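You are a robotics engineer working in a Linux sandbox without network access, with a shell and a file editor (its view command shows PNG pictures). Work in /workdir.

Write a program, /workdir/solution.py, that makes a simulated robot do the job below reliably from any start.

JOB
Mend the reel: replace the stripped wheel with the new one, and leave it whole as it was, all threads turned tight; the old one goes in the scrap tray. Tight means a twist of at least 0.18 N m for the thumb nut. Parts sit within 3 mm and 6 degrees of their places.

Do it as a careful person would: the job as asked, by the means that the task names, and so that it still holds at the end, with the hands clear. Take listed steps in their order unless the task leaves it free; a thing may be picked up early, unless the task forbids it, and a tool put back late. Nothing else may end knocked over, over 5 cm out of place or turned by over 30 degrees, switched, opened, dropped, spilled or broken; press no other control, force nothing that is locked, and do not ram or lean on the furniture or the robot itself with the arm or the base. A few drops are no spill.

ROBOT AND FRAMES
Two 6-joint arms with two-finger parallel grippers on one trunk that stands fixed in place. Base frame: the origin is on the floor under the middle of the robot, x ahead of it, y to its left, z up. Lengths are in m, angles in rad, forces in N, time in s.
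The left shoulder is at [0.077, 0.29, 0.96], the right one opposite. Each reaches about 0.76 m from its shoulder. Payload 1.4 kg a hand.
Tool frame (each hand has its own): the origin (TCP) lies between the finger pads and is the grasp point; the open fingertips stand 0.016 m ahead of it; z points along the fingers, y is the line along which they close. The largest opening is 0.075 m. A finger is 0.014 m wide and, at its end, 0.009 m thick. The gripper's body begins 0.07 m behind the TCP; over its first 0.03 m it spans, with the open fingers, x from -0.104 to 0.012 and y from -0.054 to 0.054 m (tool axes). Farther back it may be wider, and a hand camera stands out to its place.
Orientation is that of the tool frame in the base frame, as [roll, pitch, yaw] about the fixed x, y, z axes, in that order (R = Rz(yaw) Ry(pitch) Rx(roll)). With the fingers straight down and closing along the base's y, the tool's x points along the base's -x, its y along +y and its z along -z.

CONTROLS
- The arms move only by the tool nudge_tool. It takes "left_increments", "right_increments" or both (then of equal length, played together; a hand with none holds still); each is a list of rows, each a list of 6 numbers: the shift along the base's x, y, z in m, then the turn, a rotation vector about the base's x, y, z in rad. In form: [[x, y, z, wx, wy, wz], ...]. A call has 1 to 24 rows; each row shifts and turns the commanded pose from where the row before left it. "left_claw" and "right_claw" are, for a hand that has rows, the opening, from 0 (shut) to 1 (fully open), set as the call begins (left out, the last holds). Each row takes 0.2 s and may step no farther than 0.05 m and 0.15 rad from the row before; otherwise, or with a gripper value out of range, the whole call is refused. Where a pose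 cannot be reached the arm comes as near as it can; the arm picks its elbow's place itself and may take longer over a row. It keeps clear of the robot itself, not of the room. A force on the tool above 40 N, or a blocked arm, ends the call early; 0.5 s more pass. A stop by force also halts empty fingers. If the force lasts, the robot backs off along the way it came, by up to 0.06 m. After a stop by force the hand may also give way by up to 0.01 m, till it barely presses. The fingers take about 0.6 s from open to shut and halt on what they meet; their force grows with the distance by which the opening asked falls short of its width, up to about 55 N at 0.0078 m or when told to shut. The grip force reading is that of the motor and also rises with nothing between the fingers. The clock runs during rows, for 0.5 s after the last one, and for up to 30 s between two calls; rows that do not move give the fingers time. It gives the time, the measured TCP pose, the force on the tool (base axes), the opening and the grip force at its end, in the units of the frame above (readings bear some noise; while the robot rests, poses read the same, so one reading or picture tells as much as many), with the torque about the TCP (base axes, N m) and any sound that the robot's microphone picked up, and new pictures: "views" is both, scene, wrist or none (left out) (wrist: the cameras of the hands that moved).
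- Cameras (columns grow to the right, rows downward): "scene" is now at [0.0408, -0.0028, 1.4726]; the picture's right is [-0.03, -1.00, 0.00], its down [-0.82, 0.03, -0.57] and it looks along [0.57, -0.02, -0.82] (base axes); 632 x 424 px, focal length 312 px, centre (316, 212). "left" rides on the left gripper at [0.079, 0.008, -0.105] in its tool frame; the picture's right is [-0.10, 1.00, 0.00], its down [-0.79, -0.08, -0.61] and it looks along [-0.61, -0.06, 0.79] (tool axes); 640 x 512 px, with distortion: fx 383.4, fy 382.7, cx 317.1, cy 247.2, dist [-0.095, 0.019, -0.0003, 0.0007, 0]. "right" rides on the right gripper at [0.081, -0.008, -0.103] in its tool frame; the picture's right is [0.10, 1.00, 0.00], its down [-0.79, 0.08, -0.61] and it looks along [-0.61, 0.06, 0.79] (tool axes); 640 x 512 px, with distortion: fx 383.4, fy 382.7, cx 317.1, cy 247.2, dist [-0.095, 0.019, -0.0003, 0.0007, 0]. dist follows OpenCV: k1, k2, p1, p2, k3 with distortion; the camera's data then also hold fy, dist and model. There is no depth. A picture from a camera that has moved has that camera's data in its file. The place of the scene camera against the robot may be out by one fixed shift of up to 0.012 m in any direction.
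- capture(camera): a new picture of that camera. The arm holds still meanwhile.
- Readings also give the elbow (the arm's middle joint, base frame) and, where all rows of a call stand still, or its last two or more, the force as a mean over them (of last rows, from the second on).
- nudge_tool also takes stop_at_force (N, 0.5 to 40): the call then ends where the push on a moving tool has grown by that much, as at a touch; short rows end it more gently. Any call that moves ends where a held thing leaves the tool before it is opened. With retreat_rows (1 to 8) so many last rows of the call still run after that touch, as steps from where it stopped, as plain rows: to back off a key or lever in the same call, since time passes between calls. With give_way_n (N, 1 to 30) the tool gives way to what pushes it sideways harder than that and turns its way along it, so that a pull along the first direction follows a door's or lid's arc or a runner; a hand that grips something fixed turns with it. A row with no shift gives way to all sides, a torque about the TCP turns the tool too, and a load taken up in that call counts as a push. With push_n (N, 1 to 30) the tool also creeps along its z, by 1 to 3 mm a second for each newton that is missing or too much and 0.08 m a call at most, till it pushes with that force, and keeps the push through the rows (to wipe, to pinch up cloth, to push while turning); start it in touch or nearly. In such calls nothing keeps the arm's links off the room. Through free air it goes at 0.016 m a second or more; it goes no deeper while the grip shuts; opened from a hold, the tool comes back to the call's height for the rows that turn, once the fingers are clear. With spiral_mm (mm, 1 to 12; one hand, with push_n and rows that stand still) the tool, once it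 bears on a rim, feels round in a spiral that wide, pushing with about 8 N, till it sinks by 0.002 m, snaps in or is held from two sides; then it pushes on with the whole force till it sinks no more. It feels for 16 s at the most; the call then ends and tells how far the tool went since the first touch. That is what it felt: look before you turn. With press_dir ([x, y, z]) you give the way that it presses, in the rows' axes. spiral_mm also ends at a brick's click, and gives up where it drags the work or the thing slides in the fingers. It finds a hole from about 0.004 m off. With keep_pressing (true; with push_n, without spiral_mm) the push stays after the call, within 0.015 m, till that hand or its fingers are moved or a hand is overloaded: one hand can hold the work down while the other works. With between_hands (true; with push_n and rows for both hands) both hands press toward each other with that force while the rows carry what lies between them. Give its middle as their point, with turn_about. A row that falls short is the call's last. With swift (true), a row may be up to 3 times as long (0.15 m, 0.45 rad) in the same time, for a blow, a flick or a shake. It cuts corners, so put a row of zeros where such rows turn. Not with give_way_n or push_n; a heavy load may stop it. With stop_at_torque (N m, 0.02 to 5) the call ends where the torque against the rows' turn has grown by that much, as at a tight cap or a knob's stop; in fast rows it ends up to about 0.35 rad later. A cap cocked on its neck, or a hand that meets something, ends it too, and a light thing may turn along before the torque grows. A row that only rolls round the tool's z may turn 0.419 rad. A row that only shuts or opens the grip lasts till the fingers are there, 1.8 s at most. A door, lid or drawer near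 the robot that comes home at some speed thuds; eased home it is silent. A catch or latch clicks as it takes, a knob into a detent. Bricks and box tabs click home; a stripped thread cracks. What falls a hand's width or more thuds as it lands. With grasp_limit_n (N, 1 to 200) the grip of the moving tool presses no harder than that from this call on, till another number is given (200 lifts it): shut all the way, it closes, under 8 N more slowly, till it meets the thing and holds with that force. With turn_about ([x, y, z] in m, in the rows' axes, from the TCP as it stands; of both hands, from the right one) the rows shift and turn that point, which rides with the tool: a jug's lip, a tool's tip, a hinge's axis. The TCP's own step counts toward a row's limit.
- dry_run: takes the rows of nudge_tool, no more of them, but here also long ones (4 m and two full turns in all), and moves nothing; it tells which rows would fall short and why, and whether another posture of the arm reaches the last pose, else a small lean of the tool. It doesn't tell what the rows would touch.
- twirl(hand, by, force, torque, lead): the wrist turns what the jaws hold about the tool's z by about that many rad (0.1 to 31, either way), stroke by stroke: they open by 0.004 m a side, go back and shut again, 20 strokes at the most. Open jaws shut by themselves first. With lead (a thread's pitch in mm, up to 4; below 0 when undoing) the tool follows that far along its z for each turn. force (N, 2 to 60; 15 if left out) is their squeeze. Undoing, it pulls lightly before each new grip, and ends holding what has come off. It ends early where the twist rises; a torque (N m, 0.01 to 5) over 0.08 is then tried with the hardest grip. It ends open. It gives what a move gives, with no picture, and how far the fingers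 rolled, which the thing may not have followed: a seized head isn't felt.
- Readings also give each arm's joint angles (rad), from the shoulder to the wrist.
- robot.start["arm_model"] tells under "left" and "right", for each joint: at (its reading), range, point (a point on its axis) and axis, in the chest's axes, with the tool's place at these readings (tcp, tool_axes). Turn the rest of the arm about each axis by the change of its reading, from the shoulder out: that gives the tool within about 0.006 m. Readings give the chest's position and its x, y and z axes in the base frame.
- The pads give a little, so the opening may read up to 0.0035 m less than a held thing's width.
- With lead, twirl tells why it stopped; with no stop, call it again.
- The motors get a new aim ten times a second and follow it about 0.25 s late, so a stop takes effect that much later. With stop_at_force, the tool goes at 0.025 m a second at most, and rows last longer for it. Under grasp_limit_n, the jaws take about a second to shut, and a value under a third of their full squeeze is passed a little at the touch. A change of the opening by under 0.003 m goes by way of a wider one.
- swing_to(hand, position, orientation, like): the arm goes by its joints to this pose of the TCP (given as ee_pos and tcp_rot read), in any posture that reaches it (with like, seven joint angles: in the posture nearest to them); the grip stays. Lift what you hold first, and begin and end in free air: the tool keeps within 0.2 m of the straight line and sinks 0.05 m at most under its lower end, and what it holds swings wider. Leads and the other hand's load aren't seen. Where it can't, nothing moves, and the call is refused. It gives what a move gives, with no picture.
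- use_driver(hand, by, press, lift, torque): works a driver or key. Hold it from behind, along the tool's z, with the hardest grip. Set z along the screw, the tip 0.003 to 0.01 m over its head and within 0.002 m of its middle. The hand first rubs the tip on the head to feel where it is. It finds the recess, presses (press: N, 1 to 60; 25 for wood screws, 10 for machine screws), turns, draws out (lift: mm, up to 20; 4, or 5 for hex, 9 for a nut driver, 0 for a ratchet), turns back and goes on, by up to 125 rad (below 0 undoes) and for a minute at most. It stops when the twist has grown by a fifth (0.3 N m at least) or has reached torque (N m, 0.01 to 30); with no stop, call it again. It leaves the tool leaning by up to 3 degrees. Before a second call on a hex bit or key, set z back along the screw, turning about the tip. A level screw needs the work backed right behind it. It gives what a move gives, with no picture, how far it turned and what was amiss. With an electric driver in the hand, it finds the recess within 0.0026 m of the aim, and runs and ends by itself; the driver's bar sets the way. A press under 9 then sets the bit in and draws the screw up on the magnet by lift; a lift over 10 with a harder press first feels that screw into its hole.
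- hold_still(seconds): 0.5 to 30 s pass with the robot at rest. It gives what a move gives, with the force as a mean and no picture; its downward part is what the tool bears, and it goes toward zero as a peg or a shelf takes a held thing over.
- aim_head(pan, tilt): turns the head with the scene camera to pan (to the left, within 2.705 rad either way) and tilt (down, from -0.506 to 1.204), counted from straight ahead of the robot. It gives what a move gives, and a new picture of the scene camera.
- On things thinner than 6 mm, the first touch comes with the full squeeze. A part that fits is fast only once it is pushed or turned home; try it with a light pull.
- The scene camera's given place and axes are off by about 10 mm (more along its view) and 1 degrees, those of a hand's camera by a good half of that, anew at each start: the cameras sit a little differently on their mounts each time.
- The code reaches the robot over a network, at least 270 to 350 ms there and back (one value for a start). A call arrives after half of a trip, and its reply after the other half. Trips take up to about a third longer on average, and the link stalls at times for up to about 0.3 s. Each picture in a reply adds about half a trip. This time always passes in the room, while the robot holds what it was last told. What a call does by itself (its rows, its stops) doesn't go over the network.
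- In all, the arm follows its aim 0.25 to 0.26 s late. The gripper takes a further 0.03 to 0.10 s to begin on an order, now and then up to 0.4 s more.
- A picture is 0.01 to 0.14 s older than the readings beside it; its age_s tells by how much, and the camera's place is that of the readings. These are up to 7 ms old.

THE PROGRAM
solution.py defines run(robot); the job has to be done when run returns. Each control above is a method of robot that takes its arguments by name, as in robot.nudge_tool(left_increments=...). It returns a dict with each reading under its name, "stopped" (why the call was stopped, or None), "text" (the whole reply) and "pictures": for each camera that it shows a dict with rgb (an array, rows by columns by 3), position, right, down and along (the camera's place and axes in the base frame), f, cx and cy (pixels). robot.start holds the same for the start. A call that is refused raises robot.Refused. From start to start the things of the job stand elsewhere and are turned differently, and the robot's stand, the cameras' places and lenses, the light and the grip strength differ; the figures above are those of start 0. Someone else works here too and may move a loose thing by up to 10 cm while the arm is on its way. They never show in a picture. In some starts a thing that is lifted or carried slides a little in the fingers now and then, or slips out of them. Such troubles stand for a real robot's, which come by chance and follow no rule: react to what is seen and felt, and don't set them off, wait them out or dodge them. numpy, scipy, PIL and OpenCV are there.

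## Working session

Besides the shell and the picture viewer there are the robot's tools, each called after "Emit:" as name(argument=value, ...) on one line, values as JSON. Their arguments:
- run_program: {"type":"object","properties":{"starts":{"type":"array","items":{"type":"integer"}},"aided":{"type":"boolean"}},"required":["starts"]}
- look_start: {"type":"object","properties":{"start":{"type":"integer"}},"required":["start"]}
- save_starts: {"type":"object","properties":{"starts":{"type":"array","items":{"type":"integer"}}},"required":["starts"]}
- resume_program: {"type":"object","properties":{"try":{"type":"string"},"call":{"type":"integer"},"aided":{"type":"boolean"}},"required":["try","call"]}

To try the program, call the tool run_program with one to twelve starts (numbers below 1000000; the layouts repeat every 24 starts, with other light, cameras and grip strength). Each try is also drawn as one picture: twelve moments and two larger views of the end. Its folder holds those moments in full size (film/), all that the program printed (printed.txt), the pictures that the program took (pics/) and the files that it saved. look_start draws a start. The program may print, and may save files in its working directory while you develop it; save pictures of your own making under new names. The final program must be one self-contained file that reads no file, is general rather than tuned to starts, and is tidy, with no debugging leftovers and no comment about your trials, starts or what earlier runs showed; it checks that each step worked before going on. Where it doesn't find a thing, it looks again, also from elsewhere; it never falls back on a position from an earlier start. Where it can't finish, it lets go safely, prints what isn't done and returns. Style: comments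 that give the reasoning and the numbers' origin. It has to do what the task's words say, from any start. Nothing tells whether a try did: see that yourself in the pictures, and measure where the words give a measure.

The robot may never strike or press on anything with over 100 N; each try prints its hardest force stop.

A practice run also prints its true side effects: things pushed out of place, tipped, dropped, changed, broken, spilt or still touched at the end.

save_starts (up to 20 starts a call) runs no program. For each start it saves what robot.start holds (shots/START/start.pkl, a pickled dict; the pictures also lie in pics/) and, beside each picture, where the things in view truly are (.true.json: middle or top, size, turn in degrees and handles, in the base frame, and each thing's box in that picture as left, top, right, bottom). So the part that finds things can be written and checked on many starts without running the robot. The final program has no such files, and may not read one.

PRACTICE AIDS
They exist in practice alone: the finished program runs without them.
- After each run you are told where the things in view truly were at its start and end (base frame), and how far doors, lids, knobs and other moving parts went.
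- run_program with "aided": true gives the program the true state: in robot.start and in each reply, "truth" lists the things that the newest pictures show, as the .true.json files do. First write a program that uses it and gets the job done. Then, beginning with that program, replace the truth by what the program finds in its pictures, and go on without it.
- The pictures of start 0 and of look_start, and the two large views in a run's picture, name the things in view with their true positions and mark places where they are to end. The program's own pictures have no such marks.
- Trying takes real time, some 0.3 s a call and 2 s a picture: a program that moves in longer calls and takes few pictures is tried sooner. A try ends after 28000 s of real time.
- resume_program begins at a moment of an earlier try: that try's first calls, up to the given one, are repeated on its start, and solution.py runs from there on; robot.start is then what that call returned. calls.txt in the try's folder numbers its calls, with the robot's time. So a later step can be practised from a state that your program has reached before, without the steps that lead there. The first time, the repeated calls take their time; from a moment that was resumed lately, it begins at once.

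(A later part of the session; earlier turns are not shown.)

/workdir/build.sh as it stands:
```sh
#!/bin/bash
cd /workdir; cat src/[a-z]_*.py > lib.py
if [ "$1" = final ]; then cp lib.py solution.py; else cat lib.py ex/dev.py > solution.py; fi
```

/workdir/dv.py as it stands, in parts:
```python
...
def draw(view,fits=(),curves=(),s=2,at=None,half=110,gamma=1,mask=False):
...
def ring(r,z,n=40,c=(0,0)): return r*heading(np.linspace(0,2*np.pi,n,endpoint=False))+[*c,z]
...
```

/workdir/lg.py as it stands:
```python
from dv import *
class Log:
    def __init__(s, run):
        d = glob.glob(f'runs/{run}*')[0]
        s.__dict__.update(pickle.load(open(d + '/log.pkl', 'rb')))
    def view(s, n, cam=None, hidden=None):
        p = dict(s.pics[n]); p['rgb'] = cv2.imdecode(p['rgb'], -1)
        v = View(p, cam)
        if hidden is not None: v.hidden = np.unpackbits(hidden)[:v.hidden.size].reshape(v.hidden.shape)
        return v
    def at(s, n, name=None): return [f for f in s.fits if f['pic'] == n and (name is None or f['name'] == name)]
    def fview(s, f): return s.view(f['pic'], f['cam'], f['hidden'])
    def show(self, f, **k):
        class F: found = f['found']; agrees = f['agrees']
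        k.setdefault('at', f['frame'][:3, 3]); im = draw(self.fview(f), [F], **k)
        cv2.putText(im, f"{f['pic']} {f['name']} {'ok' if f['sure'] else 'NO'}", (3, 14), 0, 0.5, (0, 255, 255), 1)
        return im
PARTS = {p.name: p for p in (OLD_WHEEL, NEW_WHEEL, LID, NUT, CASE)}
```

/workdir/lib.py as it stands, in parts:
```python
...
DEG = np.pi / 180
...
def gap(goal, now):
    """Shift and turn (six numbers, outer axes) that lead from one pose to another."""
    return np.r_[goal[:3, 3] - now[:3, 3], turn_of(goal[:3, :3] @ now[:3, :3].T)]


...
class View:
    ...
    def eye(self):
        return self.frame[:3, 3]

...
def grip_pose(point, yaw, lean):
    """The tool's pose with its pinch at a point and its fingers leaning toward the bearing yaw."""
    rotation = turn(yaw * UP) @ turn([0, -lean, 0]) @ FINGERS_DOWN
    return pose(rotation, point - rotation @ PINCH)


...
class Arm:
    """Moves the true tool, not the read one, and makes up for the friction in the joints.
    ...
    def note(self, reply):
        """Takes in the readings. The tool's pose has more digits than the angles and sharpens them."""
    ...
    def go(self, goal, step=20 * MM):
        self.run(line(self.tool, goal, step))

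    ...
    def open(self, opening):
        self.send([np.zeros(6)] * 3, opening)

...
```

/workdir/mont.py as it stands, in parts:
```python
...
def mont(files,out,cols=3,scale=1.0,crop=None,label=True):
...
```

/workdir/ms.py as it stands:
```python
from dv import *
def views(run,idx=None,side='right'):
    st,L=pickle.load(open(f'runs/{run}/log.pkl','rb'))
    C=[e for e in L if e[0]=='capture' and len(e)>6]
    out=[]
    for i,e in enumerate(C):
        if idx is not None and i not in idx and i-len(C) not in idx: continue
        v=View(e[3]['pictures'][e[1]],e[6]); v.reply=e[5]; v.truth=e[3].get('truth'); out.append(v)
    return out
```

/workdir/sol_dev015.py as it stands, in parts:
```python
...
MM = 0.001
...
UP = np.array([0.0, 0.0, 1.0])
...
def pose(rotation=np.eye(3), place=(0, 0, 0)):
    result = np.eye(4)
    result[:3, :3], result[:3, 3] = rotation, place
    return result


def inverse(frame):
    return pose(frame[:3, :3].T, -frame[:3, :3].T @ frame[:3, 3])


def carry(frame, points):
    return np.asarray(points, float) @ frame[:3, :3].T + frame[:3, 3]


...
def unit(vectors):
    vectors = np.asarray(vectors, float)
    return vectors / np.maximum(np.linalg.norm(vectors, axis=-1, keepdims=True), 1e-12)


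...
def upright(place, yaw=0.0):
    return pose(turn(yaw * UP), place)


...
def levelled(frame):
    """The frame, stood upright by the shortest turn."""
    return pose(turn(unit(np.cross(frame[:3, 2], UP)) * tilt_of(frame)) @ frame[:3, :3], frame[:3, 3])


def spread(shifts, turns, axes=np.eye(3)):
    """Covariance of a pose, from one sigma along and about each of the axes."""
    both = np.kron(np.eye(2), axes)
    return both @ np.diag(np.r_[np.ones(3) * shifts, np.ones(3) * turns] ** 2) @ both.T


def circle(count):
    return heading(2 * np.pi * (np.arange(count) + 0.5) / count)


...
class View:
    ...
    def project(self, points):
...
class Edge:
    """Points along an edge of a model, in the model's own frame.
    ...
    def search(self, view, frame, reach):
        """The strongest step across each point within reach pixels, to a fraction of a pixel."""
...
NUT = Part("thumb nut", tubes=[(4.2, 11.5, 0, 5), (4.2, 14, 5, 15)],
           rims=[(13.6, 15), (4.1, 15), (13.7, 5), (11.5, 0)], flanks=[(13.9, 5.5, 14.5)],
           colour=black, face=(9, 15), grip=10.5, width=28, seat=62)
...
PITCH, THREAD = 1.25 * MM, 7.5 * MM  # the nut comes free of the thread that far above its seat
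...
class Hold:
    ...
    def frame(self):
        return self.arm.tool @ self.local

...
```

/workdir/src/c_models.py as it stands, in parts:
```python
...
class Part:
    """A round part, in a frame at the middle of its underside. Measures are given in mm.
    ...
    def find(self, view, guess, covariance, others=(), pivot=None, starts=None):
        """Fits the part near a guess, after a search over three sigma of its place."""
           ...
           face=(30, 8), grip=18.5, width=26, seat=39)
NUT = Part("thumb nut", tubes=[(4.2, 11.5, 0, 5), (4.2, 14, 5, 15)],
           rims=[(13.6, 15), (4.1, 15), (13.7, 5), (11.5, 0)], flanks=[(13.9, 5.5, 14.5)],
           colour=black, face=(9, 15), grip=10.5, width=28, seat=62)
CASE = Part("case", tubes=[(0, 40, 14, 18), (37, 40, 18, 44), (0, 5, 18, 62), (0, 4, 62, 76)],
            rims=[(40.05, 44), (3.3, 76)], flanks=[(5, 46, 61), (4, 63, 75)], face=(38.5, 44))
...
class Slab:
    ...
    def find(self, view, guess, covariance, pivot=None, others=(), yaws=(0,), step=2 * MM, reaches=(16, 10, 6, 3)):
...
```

```bash
cd /workdir && cat > ex/e2.py <<'EOF'
import pickle
np.set_printoptions(precision=2, suppress=True, linewidth=220)
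def run(robot):
    arm = Arm(robot, 'right'); ch = arm.chain
    arm.go(grip_pose(np.array([0.42, -0.17, 0.95]), 0.3, 15 * DEG))
    base = arm.tool; out = {}
    def do(tag, rows, **k):
        r = robot.nudge_tool(right_increments=[list(map(float, x)) for x in rows], **k); arm.note(r)
        out.setdefault(tag, []).append(np.r_[gap(arm.tool, base) * 1e3, arm.joints * 1e3, r['clock']])
    Z = np.zeros(6); X = np.eye(6) * 1e-3
    do('pre', [X[2] * -5] * 4)
    for s, n in ((0.04, 20), (0.09, 10), (0.15, 6), (0.24, 4), (0.35, 3), (0.49, 2), (0.9, 1), (2, 1)):
        for i in range(9): do(f'down {s}x{n}', [X[2] * -s] * n)
    for i in range(9): do(f'down 2 + zero', [X[2] * -2, Z, Z])
    for t, v in out.items():
        v = np.array(v); print(t)
        if len(v) > 1:
            d = np.diff(v, axis=0); print('  dz', d[:, 2], '\n  dx', d[:, 0], '\n  dq1', d[:, 6], '\n  std', d[:, :6].std(0), d[:, 6:12].std(0), d[:, 12].mean())
    pickle.dump(out, open('e2.pkl', 'wb'))
EOF
cat lib.py ex/e2.py > solution.py
```

```text
(no output)
```

Emit:
run_program(starts=[5])

```text
start 5: the program ran to its end; ended at 167 s after 83 calls; force stops 0; side effects: none; picture: runs/017_start5/film.png
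truly, at the start (base frame, m): reel case middle [0.401, -0.17, 0.785], turned -90.0 degrees; new wheel middle [0.386, -0.32, 0.752], turned 152.0 degrees; reel lid middle [0.39, -0.17, 0.79], turned -90.0 degrees; thumb nut middle [0.39, -0.17, 0.809], turned -90.0 degrees; scrap tray top [0.5, 0.02, 0.744], turned -90.0 degrees; scrap tray middle [0.5, 0.02, 0.755], turned -90.0 degrees; leaflet middle [0.651, -0.281, 0.873], turned -100.0 degrees
truly, at the end (base frame, m): reel case middle [0.401, -0.17, 0.785], turned -90.0 degrees; new wheel middle [0.386, -0.32, 0.752], turned 152.0 degrees; reel lid middle [0.39, -0.17, 0.79], turned -90.0 degrees; thumb nut middle [0.39, -0.17, 0.809], turned -90.0 degrees; scrap tray top [0.5, 0.02, 0.744], turned -90.0 degrees; scrap tray middle [0.5, 0.02, 0.755], turned -90.0 degrees; leaflet middle [0.651, -0.281, 0.873], turned -100.0 degrees
pre
down 0.04x20
  dz [-0.07 -0.28 -0.31 -0.27 -0.24 -0.22 -0.16 -0.23] 
  dx [-0.09 -0.14 -0.3  -0.02 -0.17  0.03 -0.07 -0.15] 
  dq1 [ 0.07  0.16  0.18 -0.05  0.25  0.15 -0.11  0.05] 
  std [0.09 0.03 0.07 0.16 0.5  0.33] [0.11 0.28 0.5  0.61 0.25 0.34] 4.8875
down 0.09x10
  dz [-0.55 -0.16 -0.97 -1.71 -0.23 -0.98 -0.88 -1.21] 
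  dx [ 0.39 -0.14  0.3  -0.29  0.02  0.02  0.36  0.14] 
  dq1 [ 0.63  0.13  0.16 -0.85  0.48 -0.73  0.12 -0.12] 
  std [0.23 0.26 0.48 0.4  1.12 0.22] [0.49 0.43 1.68 1.84 0.26 0.34] 2.8875
down 0.15x6
  dz [-0.45 -1.82 -0.08 -0.13 -0.16 -1.68 -0.22 -0.97] 
  dx [ 0.11 -0.64 -0.1   0.35 -0.07 -0.7   0.13  0.13] 
  dq1 [-0.   -1.23  0.62  1.06  0.07 -0.33 -0.61  0.46] 
  std [0.35 0.34 0.67 0.39 1.6  0.76] [0.68 0.32 2.41 1.64 0.39 0.4 ] 2.1000000000000014
down 0.24x4
  dz [-0.12 -0.92 -1.4  -0.18 -0.29 -1.11 -0.08 -1.05] 
  dx [ 0.39  0.78 -0.7  -0.11  0.32 -0.   -0.16 -0.04] 
  dq1 [-0.6  -0.39  0.31  0.07 -0.02 -0.91  0.5  -0.72] 
  std [0.41 0.23 0.49 0.76 0.97 0.29] [0.48 0.65 2.2  1.94 0.53 0.43] 1.700000000000001
down 0.35x3
  dz [-0.77 -0.15 -1.46 -0.48 -1.36 -1.31 -1.02 -0.68] 
  dx [ 0.74 -0.16 -0.19  0.28 -0.42  0.79 -0.41  0.05] 
  dq1 [-0.26 -0.11  0.22 -1.26  0.45 -0.53 -0.11  0.3 ] 
  std [0.45 0.17 0.43 0.23 1.15 0.25] [0.51 1.13 2.31 2.32 0.3  0.37] 1.5
down 0.49x2
  dz [-1.37 -0.88 -1.41 -1.19 -0.39 -1.32 -1.   -0.92] 
  dx [-0.5   0.71 -0.95  0.05  0.39 -0.01 -0.39  0.25] 
  dq1 [ 1.76 -0.71 -0.41 -0.61  0.18  1.6  -0.72  1.15] 
  std [0.5  0.43 0.32 0.5  1.34 1.04] [1.   0.9  2.02 1.36 0.11 0.52] 1.3000000000000007
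down 0.9x1
  dz [-0.14 -1.37 -0.56 -0.16 -0.23 -1.55 -1.28 -2.08] 
  dx [ 0.49 -0.38 -0.16  0.33  0.76 -0.09 -0.56 -0.35] 
  dq1 [-2.48  0.45 -0.24  0.53 -1.04  0.43 -0.05  0.6 ] 
  std [0.44 0.36 0.69 0.66 2.3  0.75] [0.99 1.89 2.23 2.14 0.12 0.47] 1.0999999999999979
down 2x1
  dz [-2.86 -1.66 -1.65 -2.25 -1.63 -3.42 -1.54 -1.96] 
  dx [ 0.67  0.1   0.05  0.19  0.11 -0.88 -0.01  0.38] 
  dq1 [-0.1  -1.46  0.97  0.07  0.1  -0.33  0.2   1.6 ] 
  std [0.42 0.41 0.64 0.43 1.23 0.5 ] [0.84 1.84 3.29 2.67 0.09 0.38] 1.0999999999999979
down 2 + zero
  dz [-1.39 -1.74 -2.85 -1.71 -2.47 -1.99 -1.81 -1.86] 
  dx [ 0.53 -0.26 -0.67 -0.11  0.93 -0.96  0.4   0.23] 
  dq1 [-0.21 -0.67  1.15 -0.05 -0.84 -0.04  0.1  -0.13] 
  std [0.59 0.19 0.43 0.38 1.35 0.24] [0.56 1.38 1.86 1.46 0.19 0.32] 1.4875000000000007
```

```bash
cd /workdir && cat cal.py | head -60; cat > t9.py <<'EOF'
from lg import *
L=Log('015')
ims=[]
for f in L.fits:
    if f['name']=='thumb nut' and f['pic']<165:
        T=f['truth']['thumb nut']; lid=L.at(f['pic'],'lid')[0]['frame']
        print(f['pic'],T['centre'],T['yaw'],(f['frame'][:3,3]-lid[:3,3])*1e3+[0,0,39], f['agrees'].sum())
sel=[f for f in L.fits if f['name']=='thumb nut' and f['pic']<165]
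for f in [sel[0],sel[1],sel[6],sel[9]]:
    v=L.fview(f); ims.append(draw(v,[],[carry(f['frame'],ring(r,z,24)) for r,z in NUT.rims],s=6,at=f['frame'][:3,3]+0.008*UP,half=55,gamma=0.55))
mont(ims,'v.png',2)
EOF
python3 t9.py
```

```text
from ms import *
from scipy.optimize import least_squares
V=views('012_start5',list(range(-9,0)))
for v in V:
    h='right'; v.img=np.sqrt(v.rgb)*16
def hidden(P,eye,solids,c):
    P=P-[*c,0]; E=eye-[*c,0]; D=E-P; out=np.zeros(len(P),bool)
    for ri,ro,z0,z1 in solids:
        t0=np.maximum((z0-P[:,2])/D[:,2],0.004); t1=(z1-P[:,2])/D[:,2]
        tm=np.clip(-(P[:,:2]*D[:,:2]).sum(1)/(D[:,:2]**2).sum(1),t0,np.maximum(t0,t1))
        rad=lambda t:np.linalg.norm(P[:,:2]+t[:,None]*D[:,:2],axis=1)
        out|=(t1>t0)&(rad(tm)<ro+0.0003)&(np.maximum(rad(t0),rad(t1))>ri-0.0003)
    return out
def circle(name,VV,c,r,z,solids,fixz=False,fixc=False,reach=(4,3,2,2),arc=None,n=60):
    x=np.array([c[0],c[1],r,z]); x0=x.copy()
    for R in reach:
        obs=[]
        for v in VV:
            rad=heading(np.linspace(0,2*np.pi,n,endpoint=False)); P=rad*x[2]+[x[0],x[1],x[3]]
            ok=~hidden(P,v.eye,solids,x[:2])
            if arc is not None: ok&=arc(rad@unit((v.eye-P.mean(0))*[1,1,0]))
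            u=v.project(P); t=v.project(P+1e-4*np.cross(UP,rad))-u; nrm=unit(t[:,::-1]*[-1,1]); ok&=v.shows(u)
            off=np.arange(-R-1,R+1.01,0.1); pr=np.stack([sample(v.img[...,k],u[:,None]+off[:,None]*nrm[:,None]) for k in range(3)],-1)
            st=np.linalg.norm(ndimage.gaussian_filter1d(pr[:,:-10]-pr[:,10:],4,axis=1),axis=-1); b=st.argmax(1); ok&=(st.max(1)>6)&(b>0)&(b<st.shape[1]-1)
            obs.append((v,rad[ok],(u+off[b+5][:,None]*nrm)[ok],nrm[ok]))
        def res(y):
            return np.concatenate([((v.project(rad*y[2]+[y[0],y[1],y[3]])-f)*nn).sum(1) for v,rad,f,nn in obs]+[(y-x0)*[1e6*fixc,1e6*fixc,0,1e6*fixz]])
        s=least_squares(res,x,loss='cauchy',f_scale=0.4,x_scale=1e-3); x=s.x
    e=res(x); print(f'{name:14s} c {x[0]*1000:.2f} {x[1]*1000:.2f} r {x[2]*1000:.2f} z {x[3]*1000-740:.2f}  n {len(e)} med {np.median(abs(e)):.2f} in {np.mean(abs(e)<0.8):.2f}')
    return x
m=1e-3;Z=0.74
if __name__=='__main__':
    c=(0.3895,-0.17)
    case=[(37*m,40*m,Z+14*m,Z+43*m)];post=[(0,5*m,Z,Z+60*m),(0,4*m,Z,Z+76*m)];hub=[(0,11*m,Z+20*m,Z+43*m)]
    x=circle('rim out',V,c,40*m,Z+43*m,post)
    circle('rim in',V,c,37*m,Z+43*m,post)
    circle('floor',V,c,37*m,Z+18*m,post+case+hub)
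    circle('case foot',V,c,40*m,Z+14*m,[],arc=lambda d:d>0.3)
    circle('stud top',V,x[:2],3.3*m,Z+76*m,[],reach=(2,2,1.5),n=24,arc=lambda d:d<0)
    circle('stud foot',V,x[:2],4*m,Z+60*m,[],reach=(4,2,1.5),n=24,arc=lambda d:d>0.3,fixc=True)
    h=circle('hub top',V,c,11*m,Z+43*m,post,n=40)
    circle('hub foot',V,h[:2],11*m,Z+24*m,case,arc=lambda d:d>0.2,fixc=True,n=40)
    circle('hub bore',V,h[:2],5.6*m,Z+43*m,post,n=40,reach=(2,1.5,1.5),fixc=True)
    c=(0.508,-0.274); W=V[:6]
    boss=[(0,13*m,Z,Z+23*m),(0,14*m,Z+27*m,Z+38*m)]
    l=circle('lid top',W,c,40*m,Z+7.5*m,boss,reach=(8,5,3,2,2))
    circle('boss foot',W,l[:2],13*m,l[3],[],arc=lambda d:d>0.2,fixc=True,n=40)
    circle('boss top',W,l[:2],13*m,Z+23*m,[],arc=lambda d:d>0.2,fixc=True,n=40,reach=(2,2))
    b=circle('nut bore',W,l[:2],4.4*m,Z+38*m,[],n=24,reach=(6,4,2,2))
    circle('nut top',W,b[:2],13.5*m,b[3],[],n=40,reach=(3,2,2))
    W=V[:1]+V[3:6]
    b=circle('new bore',W[1:],(0.386,-0.32),5.6*m,Z+25*m,[],n=24,reach=(6,4,2,2),fixz=True)
    b=circle('new hub',W[1:],b[:2],11*m,Z+25*m,[],n=40,reach=(4,2,2),fixz=True)
    circle('new foot',W[1:],b[:2],11*m,Z+7*m,[],n=40,reach=(4,2,2),fixc=True,arc=lambda d:d>0.2)
12 [0.39, -0.17, 0.809] -90.0 [ 0.07 -0.07 61.04] 44
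20 [0.39, -0.17, 0.809] -90.0 [-0.01 -0.05 61.45] 34
30 [0.39, -0.171, 0.81] 69.0 [-0.09 -0.11 61.98] 51
41 [0.39, -0.171, 0.811] -131.0 [-0.22 -0.14 62.42] 53
50 [0.39, -0.171, 0.811] 28.0 [-0.1  -0.07 62.95] 51
57 [0.39, -0.171, 0.812] -172.0 [-0.04 -0.1  63.56] 45
65 [0.39, -0.171, 0.812] -13.0 [-0.1  -0.09 64.25] 46
76 [0.39, -0.171, 0.813] 147.0 [-0.15 -0.13 64.78] 51
87 [0.39, -0.171, 0.813] -55.0 [ 0.28  0.18 65.49] 50
98 [0.39, -0.171, 0.814] 104.0 [-0.16 -0.13 66.1 ] 43
107 [0.39, -0.171, 0.814] -96.0 [ 0.12  0.03 66.61] 51
115 [0.39, -0.171, 0.815] 63.0 [ 0.14  0.06 67.14] 53
121 [0.39, -0.171, 0.816] -137.0 [ 0.02 -0.06 68.63] 41
127 [0.39, -0.171, 0.816] 22.0 [-0.01 -0.04 69.18] 43
138 [0.39, -0.171, 0.817] -178.0 [ 0.12 -0.   68.96] 45
149 [0.39, -0.171, 0.817] -19.0 [ 0.24  0.09 69.27] 44
159 [0.39, -0.17, 0.817] 141.0 [ 0.15  0.03 69.8 ] 43
```

View /workdir/v.png

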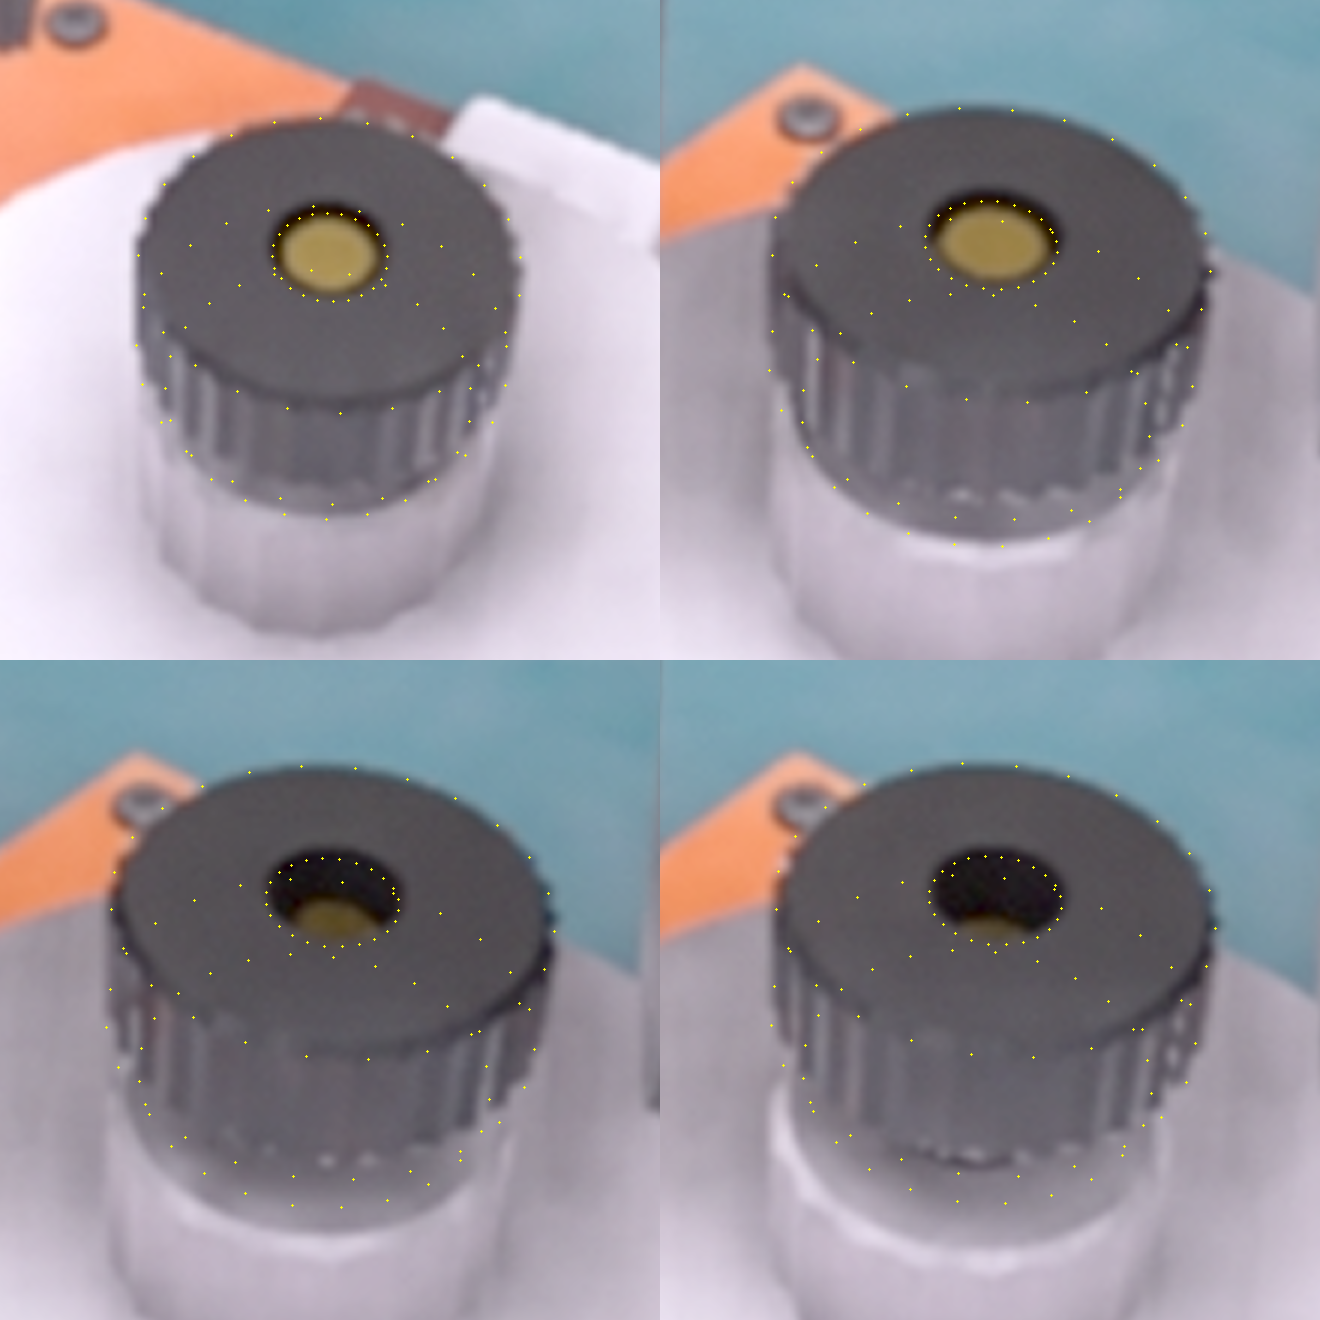

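```bash
cd /workdir && cat > cal2.py <<'EOF'
from lg import *
from scipy.optimize import least_squares
def edge_obs(v,frame,r,z,arc,R,n=48,least=3,sign=0):
    eye=carry(inverse(frame),v.eye); rad=circle(n); d=rad@unit(eye*[1,1,0]); rad=rad[arc(d)]
    e=Edge(rad*r+z*UP,np.cross(UP,rad),rad if sign>=0 else -rad,v.tones if sign==0 else v.tones.mean(-1),least)
    f,nn,vis,good=e.search(v,frame,R); return rad[good],f[good],nn[good]
def rim(name,VF,r,z,arc=lambda d:d>-2,fixz=False,fixr=False,reach=(3,2,1.5,1.5),**k):
    x=np.array([r,z])*MM; x0=x.copy()
    for R in reach:
        obs=[(v,F,*edge_obs(v,F,*x,arc,R,**k)) for v,F in VF]
        def res(y): return np.concatenate([((v.project(carry(F,rad*y[0]+y[1]*UP))-f)*nn).sum(1) for v,F,rad,f,nn in obs]+[(y-x0)*[1e6*fixr,1e6*fixz]])
        s=least_squares(res,x,loss='cauchy',f_scale=0.4,x_scale=1e-3); x=s.x
    e=res(x); sd=np.sqrt(np.diag(np.linalg.inv(s.jac.T@s.jac)))*0.8*1000
    print(f'{name:16s} r {x[0]*1000:.2f} z {x[1]*1000:.2f} sd {sd} n {len(e)} med {np.median(abs(e)):.2f} in {np.mean(abs(e)<0.8):.2f}')
    return x
if __name__=='__main__':
    L=Log('015'); VF=[]; turns=0; last=-90
    for f in L.fits:
        if f['name']=='thumb nut' and f['pic']<140:
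            y=f['truth']['thumb nut']['yaw']; turns+=((y-last)%360)/360 if y!=last else 0; last=y
            lid=L.at(f['pic'],'lid')[0]['frame']; F=upright(np.r_[lid[:2,3],f['jig'][2,3]+0.062+turns*PITCH]); VF.append((L.fview(f),F)); print(f['pic'],round(turns,2),round(62+turns*1.25,2),f['truth']['thumb nut']['centre'][2])
    rim('bore',VF[4:],4.0,15,reach=(2,1.5,1.5))
    rim('bore far',VF,4.0,15,lambda d:d<0.2,reach=(2,1.5,1.5))
    rim('top',VF,13.3,15)
    rim('top far',VF,13.3,15,lambda d:d<0.1)
    rim('top near',VF,13.3,15,lambda d:d>0.1)
    rim('low near',VF,13.6,6.5,lambda d:d>0.1)
    rim('low near',VF[6:],13.6,6.5,lambda d:d>0.1)
    ims=[]
    for n in (172,174,416,429):
        f=L.at(n,'thumb nut')[-1]; ims.append(draw(L.fview(f),s=6,at=f['frame'][:3,3]+0.006*UP,half=55,gamma=0.55))
    mont(ims,'v.png',2)
EOF
python3 cal2.py
```

```text
12 0 62.0 0.809
20 0 62.0 0.809
30 0.44 62.55 0.81
41 0.89 63.11 0.811
50 1.33 63.66 0.811
57 1.77 64.22 0.812
65 2.21 64.77 0.812
76 2.66 65.32 0.813
87 3.1 65.87 0.813
98 3.54 66.42 0.814
107 3.98 66.98 0.814
115 4.42 67.53 0.815
121 4.87 68.09 0.816
127 5.31 68.64 0.816
138 5.76 69.19 0.817
bore             r 4.06 z 15.59 sd [0.03 0.04] n 510 med 0.35 in 0.81
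bore far         r 4.08 z 15.51 sd [0.07 0.09] n 397 med 0.38 in 0.84
top              r 13.54 z 14.55 sd [0.03 0.04] n 632 med 0.42 in 0.80
top far          r 13.32 z 14.77 sd [0.1  0.11] n 372 med 0.34 in 0.82
top near         r 13.71 z 14.75 sd [0.09 0.13] n 270 med 0.49 in 0.76
low near         r 13.63 z 6.53 sd [0.08 0.15] n 299 med 0.53 in 0.72
low near         r 13.55 z 6.50 sd [0.11 0.2 ] n 183 med 0.49 in 0.77
```

View /workdir/v.png

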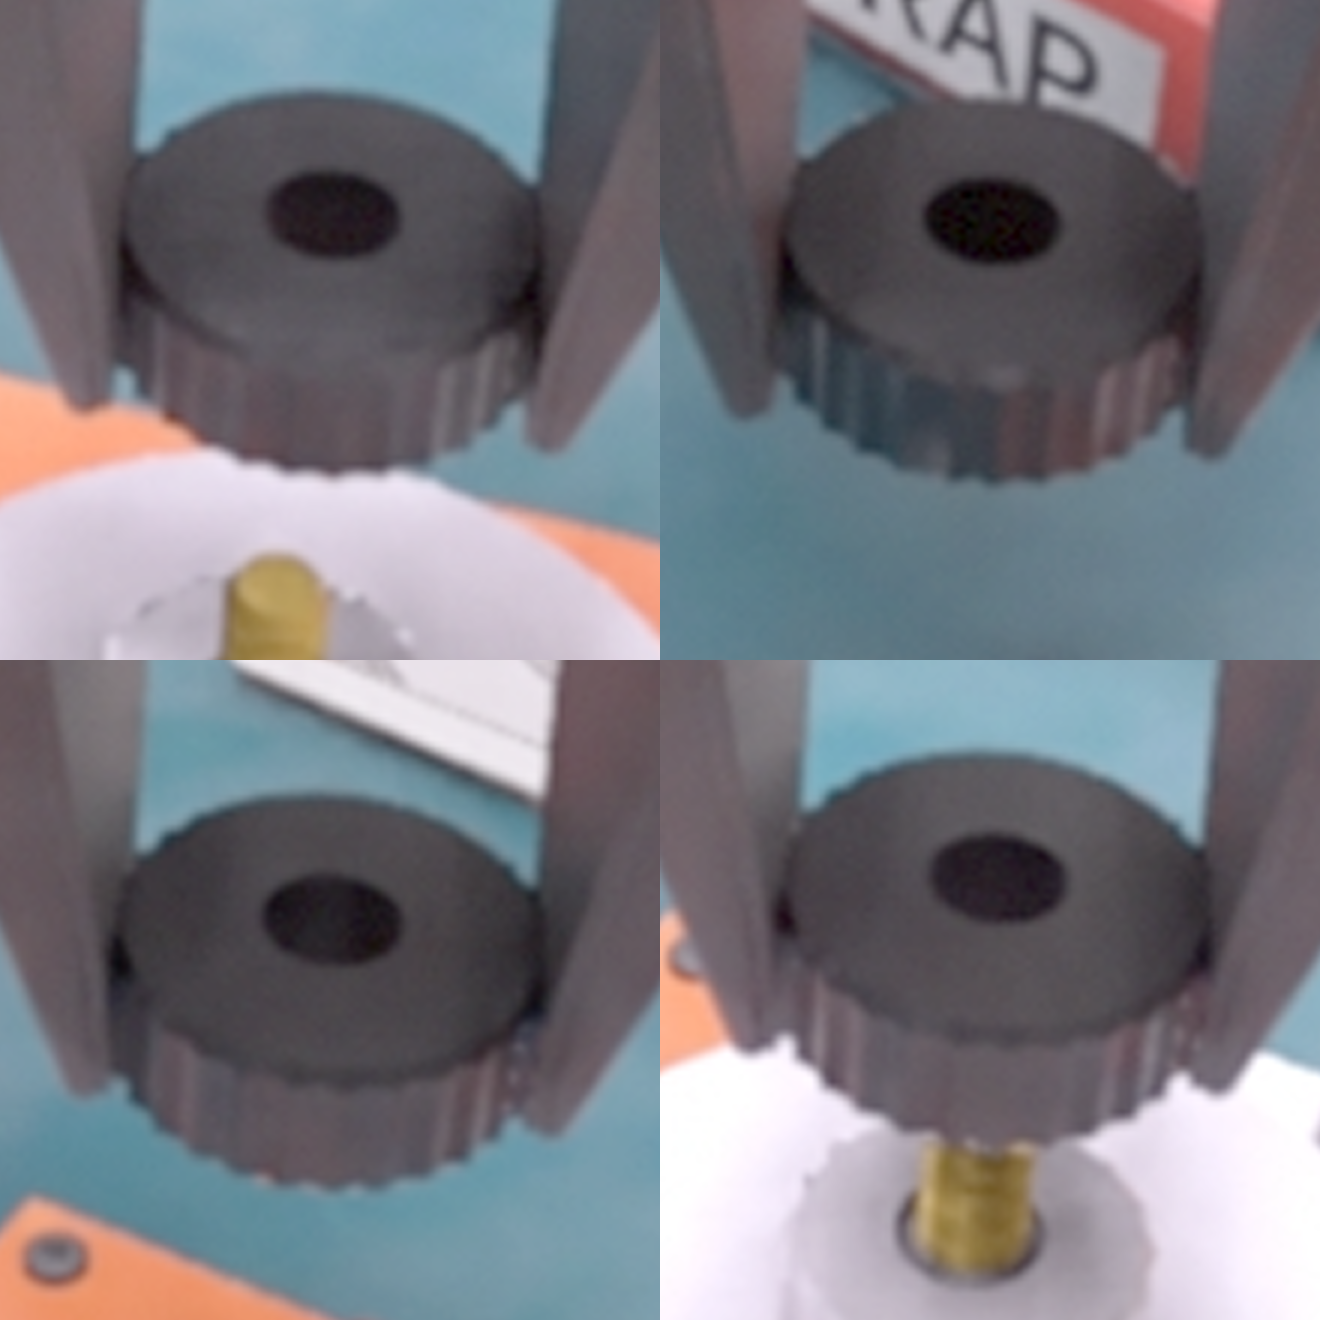

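```bash
cd /workdir && python3 - <<'EOF'
import re
s=open('src/c_models.py').read()
old=s[s.index('NUT = Part('):s.index('CASE = Part(')]
new='''NUT = Part("thumb nut", tubes=[(4.1, 8, 0, 6.5), (4.1, 13.7, 6.5, 14.8)],
           rims=[(13.55, 14.55), (4.06, 15.55), (13.6, 6.5)], flanks=[(13.85, 7, 14)],
           colour=black, face=(9, 15), grip=12.5, width=28, seat=62)
'''
open('src/c_models.py','w').write(s.replace(old,new))
EOF
sh build.sh; cat > t10.py <<'EOF'
from lg import *
import sys
L=Log(sys.argv[1]); name=sys.argv[2]; part=PARTS[name]
tn={'lid':'reel lid'}.get(name,name)
# world -> jig-estimate transform from the lid truth (translation only; rounded to 1 mm)
off=np.mean([f['frame'][:3,3]-np.array(f['truth']['reel lid']['centre']) for f in L.fits if f['name']=='lid' and abs(f['frame'][2,3]-f['jig'][2,3]-0.039)<0.001 and f['sure']],0)
off[2]=L.fits[-1].get('jig',L.fits[-2].get('jig'))[2,3]-0.74; print(off*1e3)
seen=set()
half={'thumb nut':7.45,'lid':11.5}.get(name,12.5)*MM
for f in L.fits:
    if f['name']!=name or f['pic'] in seen: continue
    seen.add(f['pic']); v=L.fview(f); T=f['truth'][tn]; c=np.array(T['centre'])+off
    if np.linalg.norm((c-f['jig'][:3,3])[:2])>0.02: continue
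    g=pose(f['frame'][:3,:3] if T['tilt']>3 else levelled(f['frame'])[:3,:3],c-half*UP)
    fit=part.find(v,g,spread(4*MM,[3*DEG,3*DEG,5*DEG if part.toothed else 1e-3]),[(PARTS[n],q) for n,q in f['others']],pivot=c)
    e=carry(fit.frame,half*UP)-c; ray=unit(c-v.eye)
    print(f['pic'],'held' if f['pivot'] is not None else 'post',f'n{fit.count} sh{fit.share:.2f} depth err {e@ray*1e3:5.1f} sd {np.sqrt(ray@fit.covariance[:3,:3]@ray)*1e3:.1f}',e*1e3,'tilt',fit.frame[:2,2]/DEG,T['tilt'])
EOF
python3 t10.py 015 'thumb nut'; python3 t10.py 015 'lid' | tail -22; python3 t10.py 015 'new wheel';  python3 t10.py 015 'stripped wheel'
```

```text
[12.89 17.08 12.71]
12 post n56 sh0.75 depth err   0.3 sd 1.0 [ 0.21  0.15 -0.19] tilt [ 1.18 -0.75] 0
20 post n60 sh0.80 depth err   0.2 sd 0.9 [ 0.   -0.33  0.02] tilt [0.84 0.95] 0
30 post n62 sh0.83 depth err   0.5 sd 0.9 [ 0.41 -0.16 -0.42] tilt [0.59 0.52] 0
41 post n65 sh0.87 depth err   0.2 sd 0.9 [-0.3  -0.09 -0.35] tilt [-0.08 -0.25] 0
50 post n68 sh0.91 depth err  -0.2 sd 0.8 [-0.47 -0.13  0.11] tilt [-0.46 -0.29] 0
57 post n63 sh0.84 depth err   1.2 sd 0.8 [ 0.02 -0.81 -0.96] tilt [0.06 0.07] 0
65 post n70 sh0.93 depth err  -0.0 sd 0.8 [-0.36 -0.3   0.06] tilt [0.4  0.29] 0
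76 post n68 sh0.91 depth err   0.2 sd 0.8 [-0.3  -0.19 -0.34] tilt [-0.7  -0.23] 0
87 post n63 sh0.84 depth err  -0.2 sd 0.7 [-0.41 -0.16  0.24] tilt [-0.2   0.21] 0
98 post n61 sh0.81 depth err  -0.1 sd 0.9 [-0.46 -0.01 -0.07] tilt [0.96 0.51] 0
107 post n68 sh0.91 depth err  -0.5 sd 0.8 [-0.23  0.17  0.48] tilt [-0.07 -0.29] 0
115 post n67 sh0.89 depth err  -0.2 sd 0.7 [-0.3   0.19 -0.04] tilt [-0.97 -0.08] 0
121 post n63 sh0.84 depth err   0.7 sd 0.8 [-0.4  -0.48 -0.77] tilt [-0.04  0.2 ] 0
127 post n67 sh0.89 depth err  -0.2 sd 0.9 [-0.67 -0.2   0.06] tilt [0.63 0.25] 0
138 post n64 sh0.85 depth err   0.1 sd 0.7 [-0.4  -0.   -0.38] tilt [-0.68 -0.37] 0
149 post n63 sh0.84 depth err  -0.1 sd 0.8 [-0.2   0.35 -0.23] tilt [-0.22  0.19] 0
159 post n65 sh0.87 depth err  -0.3 sd 0.9 [-0.45  0.25 -0.09] tilt [0.08 0.4 ] 0
172 held n48 sh0.94 depth err   0.4 sd 1.2 [-0.08  0.74  0.15] tilt [-0.18 -0.15] 0
416 held n49 sh0.98 depth err   0.0 sd 1.2 [-0.08  0.22 -0.01] tilt [-2.68 -1.77] 3
423 held n43 sh0.86 depth err   1.2 sd 1.2 [ 0.95  0.67 -0.69] tilt [6.32 2.38] 9
429 held n47 sh0.94 depth err   1.0 sd 1.2 [ 1.12  0.63 -0.03] tilt [-2.41 -1.84] 2
435 held n49 sh0.98 depth err   0.6 sd 1.2 [0.6  0.63 0.07] tilt [-2.02 -1.4 ] 2
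441 held n48 sh0.96 depth err   0.7 sd 1.2 [ 0.61  0.22 -0.37] tilt [-2.02 -1.43] 2
447 held n48 sh0.96 depth err   0.8 sd 1.2 [ 0.85  0.05 -0.32] tilt [-2.35 -1.63] 2
459 held n48 sh0.96 depth err   1.1 sd 1.3 [ 1.08 -0.32 -0.71] tilt [-1.77 -1.03] 1
466 held n50 sh1.00 depth err   0.6 sd 1.2 [0.91 0.23 0.12] tilt [-1.99 -1.37] 2
475 held n50 sh1.00 depth err   1.1 sd 1.2 [ 0.79 -0.26 -0.91] tilt [-2.24 -1.51] 2
481 held n48 sh0.96 depth err   0.2 sd 1.2 [0.13 0.54 0.02] tilt [-2.01 -0.77] 2
487 held n48 sh0.96 depth err   0.5 sd 1.3 [ 0.33  0.38 -0.29] tilt [-1.74 -1.22] 2
493 held n48 sh0.96 depth err   0.5 sd 1.2 [ 0.18 -0.27 -0.62] tilt [-2.1  -1.22] 2
502 held n49 sh0.98 depth err   0.6 sd 1.2 [ 0.16  0.26 -0.63] tilt [-1.95 -1.14] 2
508 held n48 sh0.96 depth err   0.7 sd 1.3 [ 0.58  0.21 -0.38] tilt [-2.15 -1.15] 2
516 held n50 sh1.00 depth err   1.0 sd 1.2 [ 0.46  0.77 -0.67] tilt [-3.25 -1.66] 3
523 held n48 sh0.96 depth err   0.2 sd 1.3 [ 0.04 -0.08 -0.27] tilt [-1.93 -1.04] 2
529 held n48 sh0.96 depth err   0.5 sd 1.3 [ 0.55  0.27 -0.09] tilt [-2.39 -1.16] 2
536 held n48 sh0.96 depth err   0.6 sd 1.2 [ 0.48  0.43 -0.2 ] tilt [-2.26 -1.19] 2
542 held n49 sh0.98 depth err   0.4 sd 1.2 [ 0.28 -0.04 -0.39] tilt [-2.06 -1.14] 2
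550 held n49 sh0.98 depth err   1.2 sd 1.2 [ 1.24  0.77 -0.15] tilt [-2.11 -1.4 ] 2
555 held n48 sh0.96 depth err   0.5 sd 1.3 [ 0.42  0.32 -0.16] tilt [-2.08 -0.88] 2
397 post n116 sh0.81 depth err  -1.5 sd 0.4 [-0.45 -0.58  1.36] tilt [0.71 0.06] 0
416 post n91 sh0.71 depth err  -0.8 sd 0.4 [-0.14 -0.36  0.81] tilt [0.45 0.29] 0
423 post n95 sh0.80 depth err  -0.9 sd 0.4 [-0.19 -0.41  0.84] tilt [0.28 0.1 ] 0
429 post n99 sh0.80 depth err  -0.7 sd 0.4 [-0.16 -0.43  0.62] tilt [ 0.11 -0.14] 0
435 post n95 sh0.76 depth err  -0.8 sd 0.4 [-0.22 -0.41  0.74] tilt [ 0.14 -0.11] 0
441 post n100 sh0.79 depth err  -0.7 sd 0.4 [-0.21 -0.34  0.68] tilt [ 0.15 -0.01] 0
447 post n97 sh0.77 depth err  -0.7 sd 0.4 [-0.2  -0.38  0.61] tilt [ 0.04 -0.08] 0
459 post n100 sh0.80 depth err  -0.9 sd 0.4 [-0.21 -0.44  0.84] tilt [0.36 0.08] 0
466 post n96 sh0.79 depth err  -0.6 sd 0.4 [-0.06 -0.41  0.58] tilt [ 0.06 -0.17] 0
475 post n98 sh0.74 depth err  -0.8 sd 0.4 [-0.15 -0.51  0.81] tilt [0.15 0.01] 0
481 post n95 sh0.75 depth err  -0.7 sd 0.4 [-0.1  -0.37  0.67] tilt [0.11 0.06] 0
487 post n87 sh0.72 depth err  -0.5 sd 0.4 [ 0.05 -0.46  0.49] tilt [ 0.05 -0.17] 0
493 post n96 sh0.75 depth err  -0.8 sd 0.4 [-0.09 -0.56  0.75] tilt [ 0.16 -0.18] 0
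502 post n97 sh0.76 depth err  -0.4 sd 0.4 [-0.03  0.53  0.69] tilt [ 0.1  -0.05] 0
508 post n89 sh0.73 depth err  -0.4 sd 0.4 [0.02 0.49 0.64] tilt [ 0.06 -0.16] 0
516 post n95 sh0.73 depth err  -0.3 sd 0.3 [0.02 0.58 0.55] tilt [-0.    0.02] 0
523 post n101 sh0.80 depth err  -0.5 sd 0.3 [-0.04  0.45  0.73] tilt [ 0.23 -0.03] 0
529 post n97 sh0.73 depth err  -0.5 sd 0.3 [-0.03  0.47  0.73] tilt [ 0.16 -0.1 ] 0
536 post n103 sh0.80 depth err  -0.5 sd 0.4 [-0.    0.46  0.74] tilt [ 0.26 -0.1 ] 0
542 post n99 sh0.79 depth err  -0.5 sd 0.4 [-0.01  0.32  0.73] tilt [ 0.29 -0.18] 0
550 post n93 sh0.71 depth err  -0.4 sd 0.4 [0.08 0.47 0.69] tilt [ 0.03 -0.08] 0
555 post n91 sh0.76 depth err  -0.2 sd 0.4 [0.16 0.48 0.54] tilt [-0.04 -0.12] 0
[12.89 17.08 12.71]
283 held n59 sh0.67 depth err  -1.8 sd 0.8 [-1.2  -0.74  1.2 ] tilt [ 1.16 -0.54] 0
289 held n59 sh0.67 depth err  -2.2 sd 0.8 [-1.24 -0.5   1.82] tilt [-0.65 -0.45] 2
295 held n59 sh0.67 depth err  -2.1 sd 0.7 [-1.35 -0.88  1.43] tilt [ 0.27 -0.8 ] 2
301 held n58 sh0.66 depth err  -2.0 sd 0.7 [-1.24 -1.16  1.28] tilt [0.13 0.09] 1
305 held n55 sh0.62 depth err  -2.2 sd 0.8 [-1.05 -0.77  1.96] tilt [ 0.37 -0.32] 1
311 held n61 sh0.70 depth err  -2.1 sd 0.8 [-1.52 -0.8   1.22] tilt [-0.05 -0.01] 1
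335 post n99 sh0.86 depth err  -1.8 sd 0.9 [-0.57 -0.42  1.76] tilt [ 0.34 -0.09] 0
[12.89 17.08 12.71]
222 post n73 sh0.66 depth err  -0.7 sd 1.1 [-0.36  0.29  0.7 ] tilt [-0.38  0.12] 0
226 post n66 sh0.69 depth err  -1.4 sd 0.6 [-0.99  0.07  1.13] tilt [ 1.64 -0.03] 0
243 held n44 sh0.52 depth err  -0.3 sd 0.9 [-0.47  0.34  0.05] tilt [ 1.19 -0.84] 1
```

```bash
cd /workdir && cat > t11.py <<'EOF'
from lg import *
L=Log('015')
ims=[]
for n,name,h,s in ((226,'stripped wheel',66,5),(243,'stripped wheel',66,5),(272,'new wheel',82,4),(305,'new wheel',82,4),(335,'new wheel',66,5),(377,'lid',110,3)):
    f=L.at(n,name)[-1]; ims.append(L.show(f,s=s,half=h,gamma=0.8,at=f['frame'][:3,3]+0.012*UP))
mont(ims,'v.png',3,scale=0.85)
EOF
python3 t11.py
```

```text
(no output)
```

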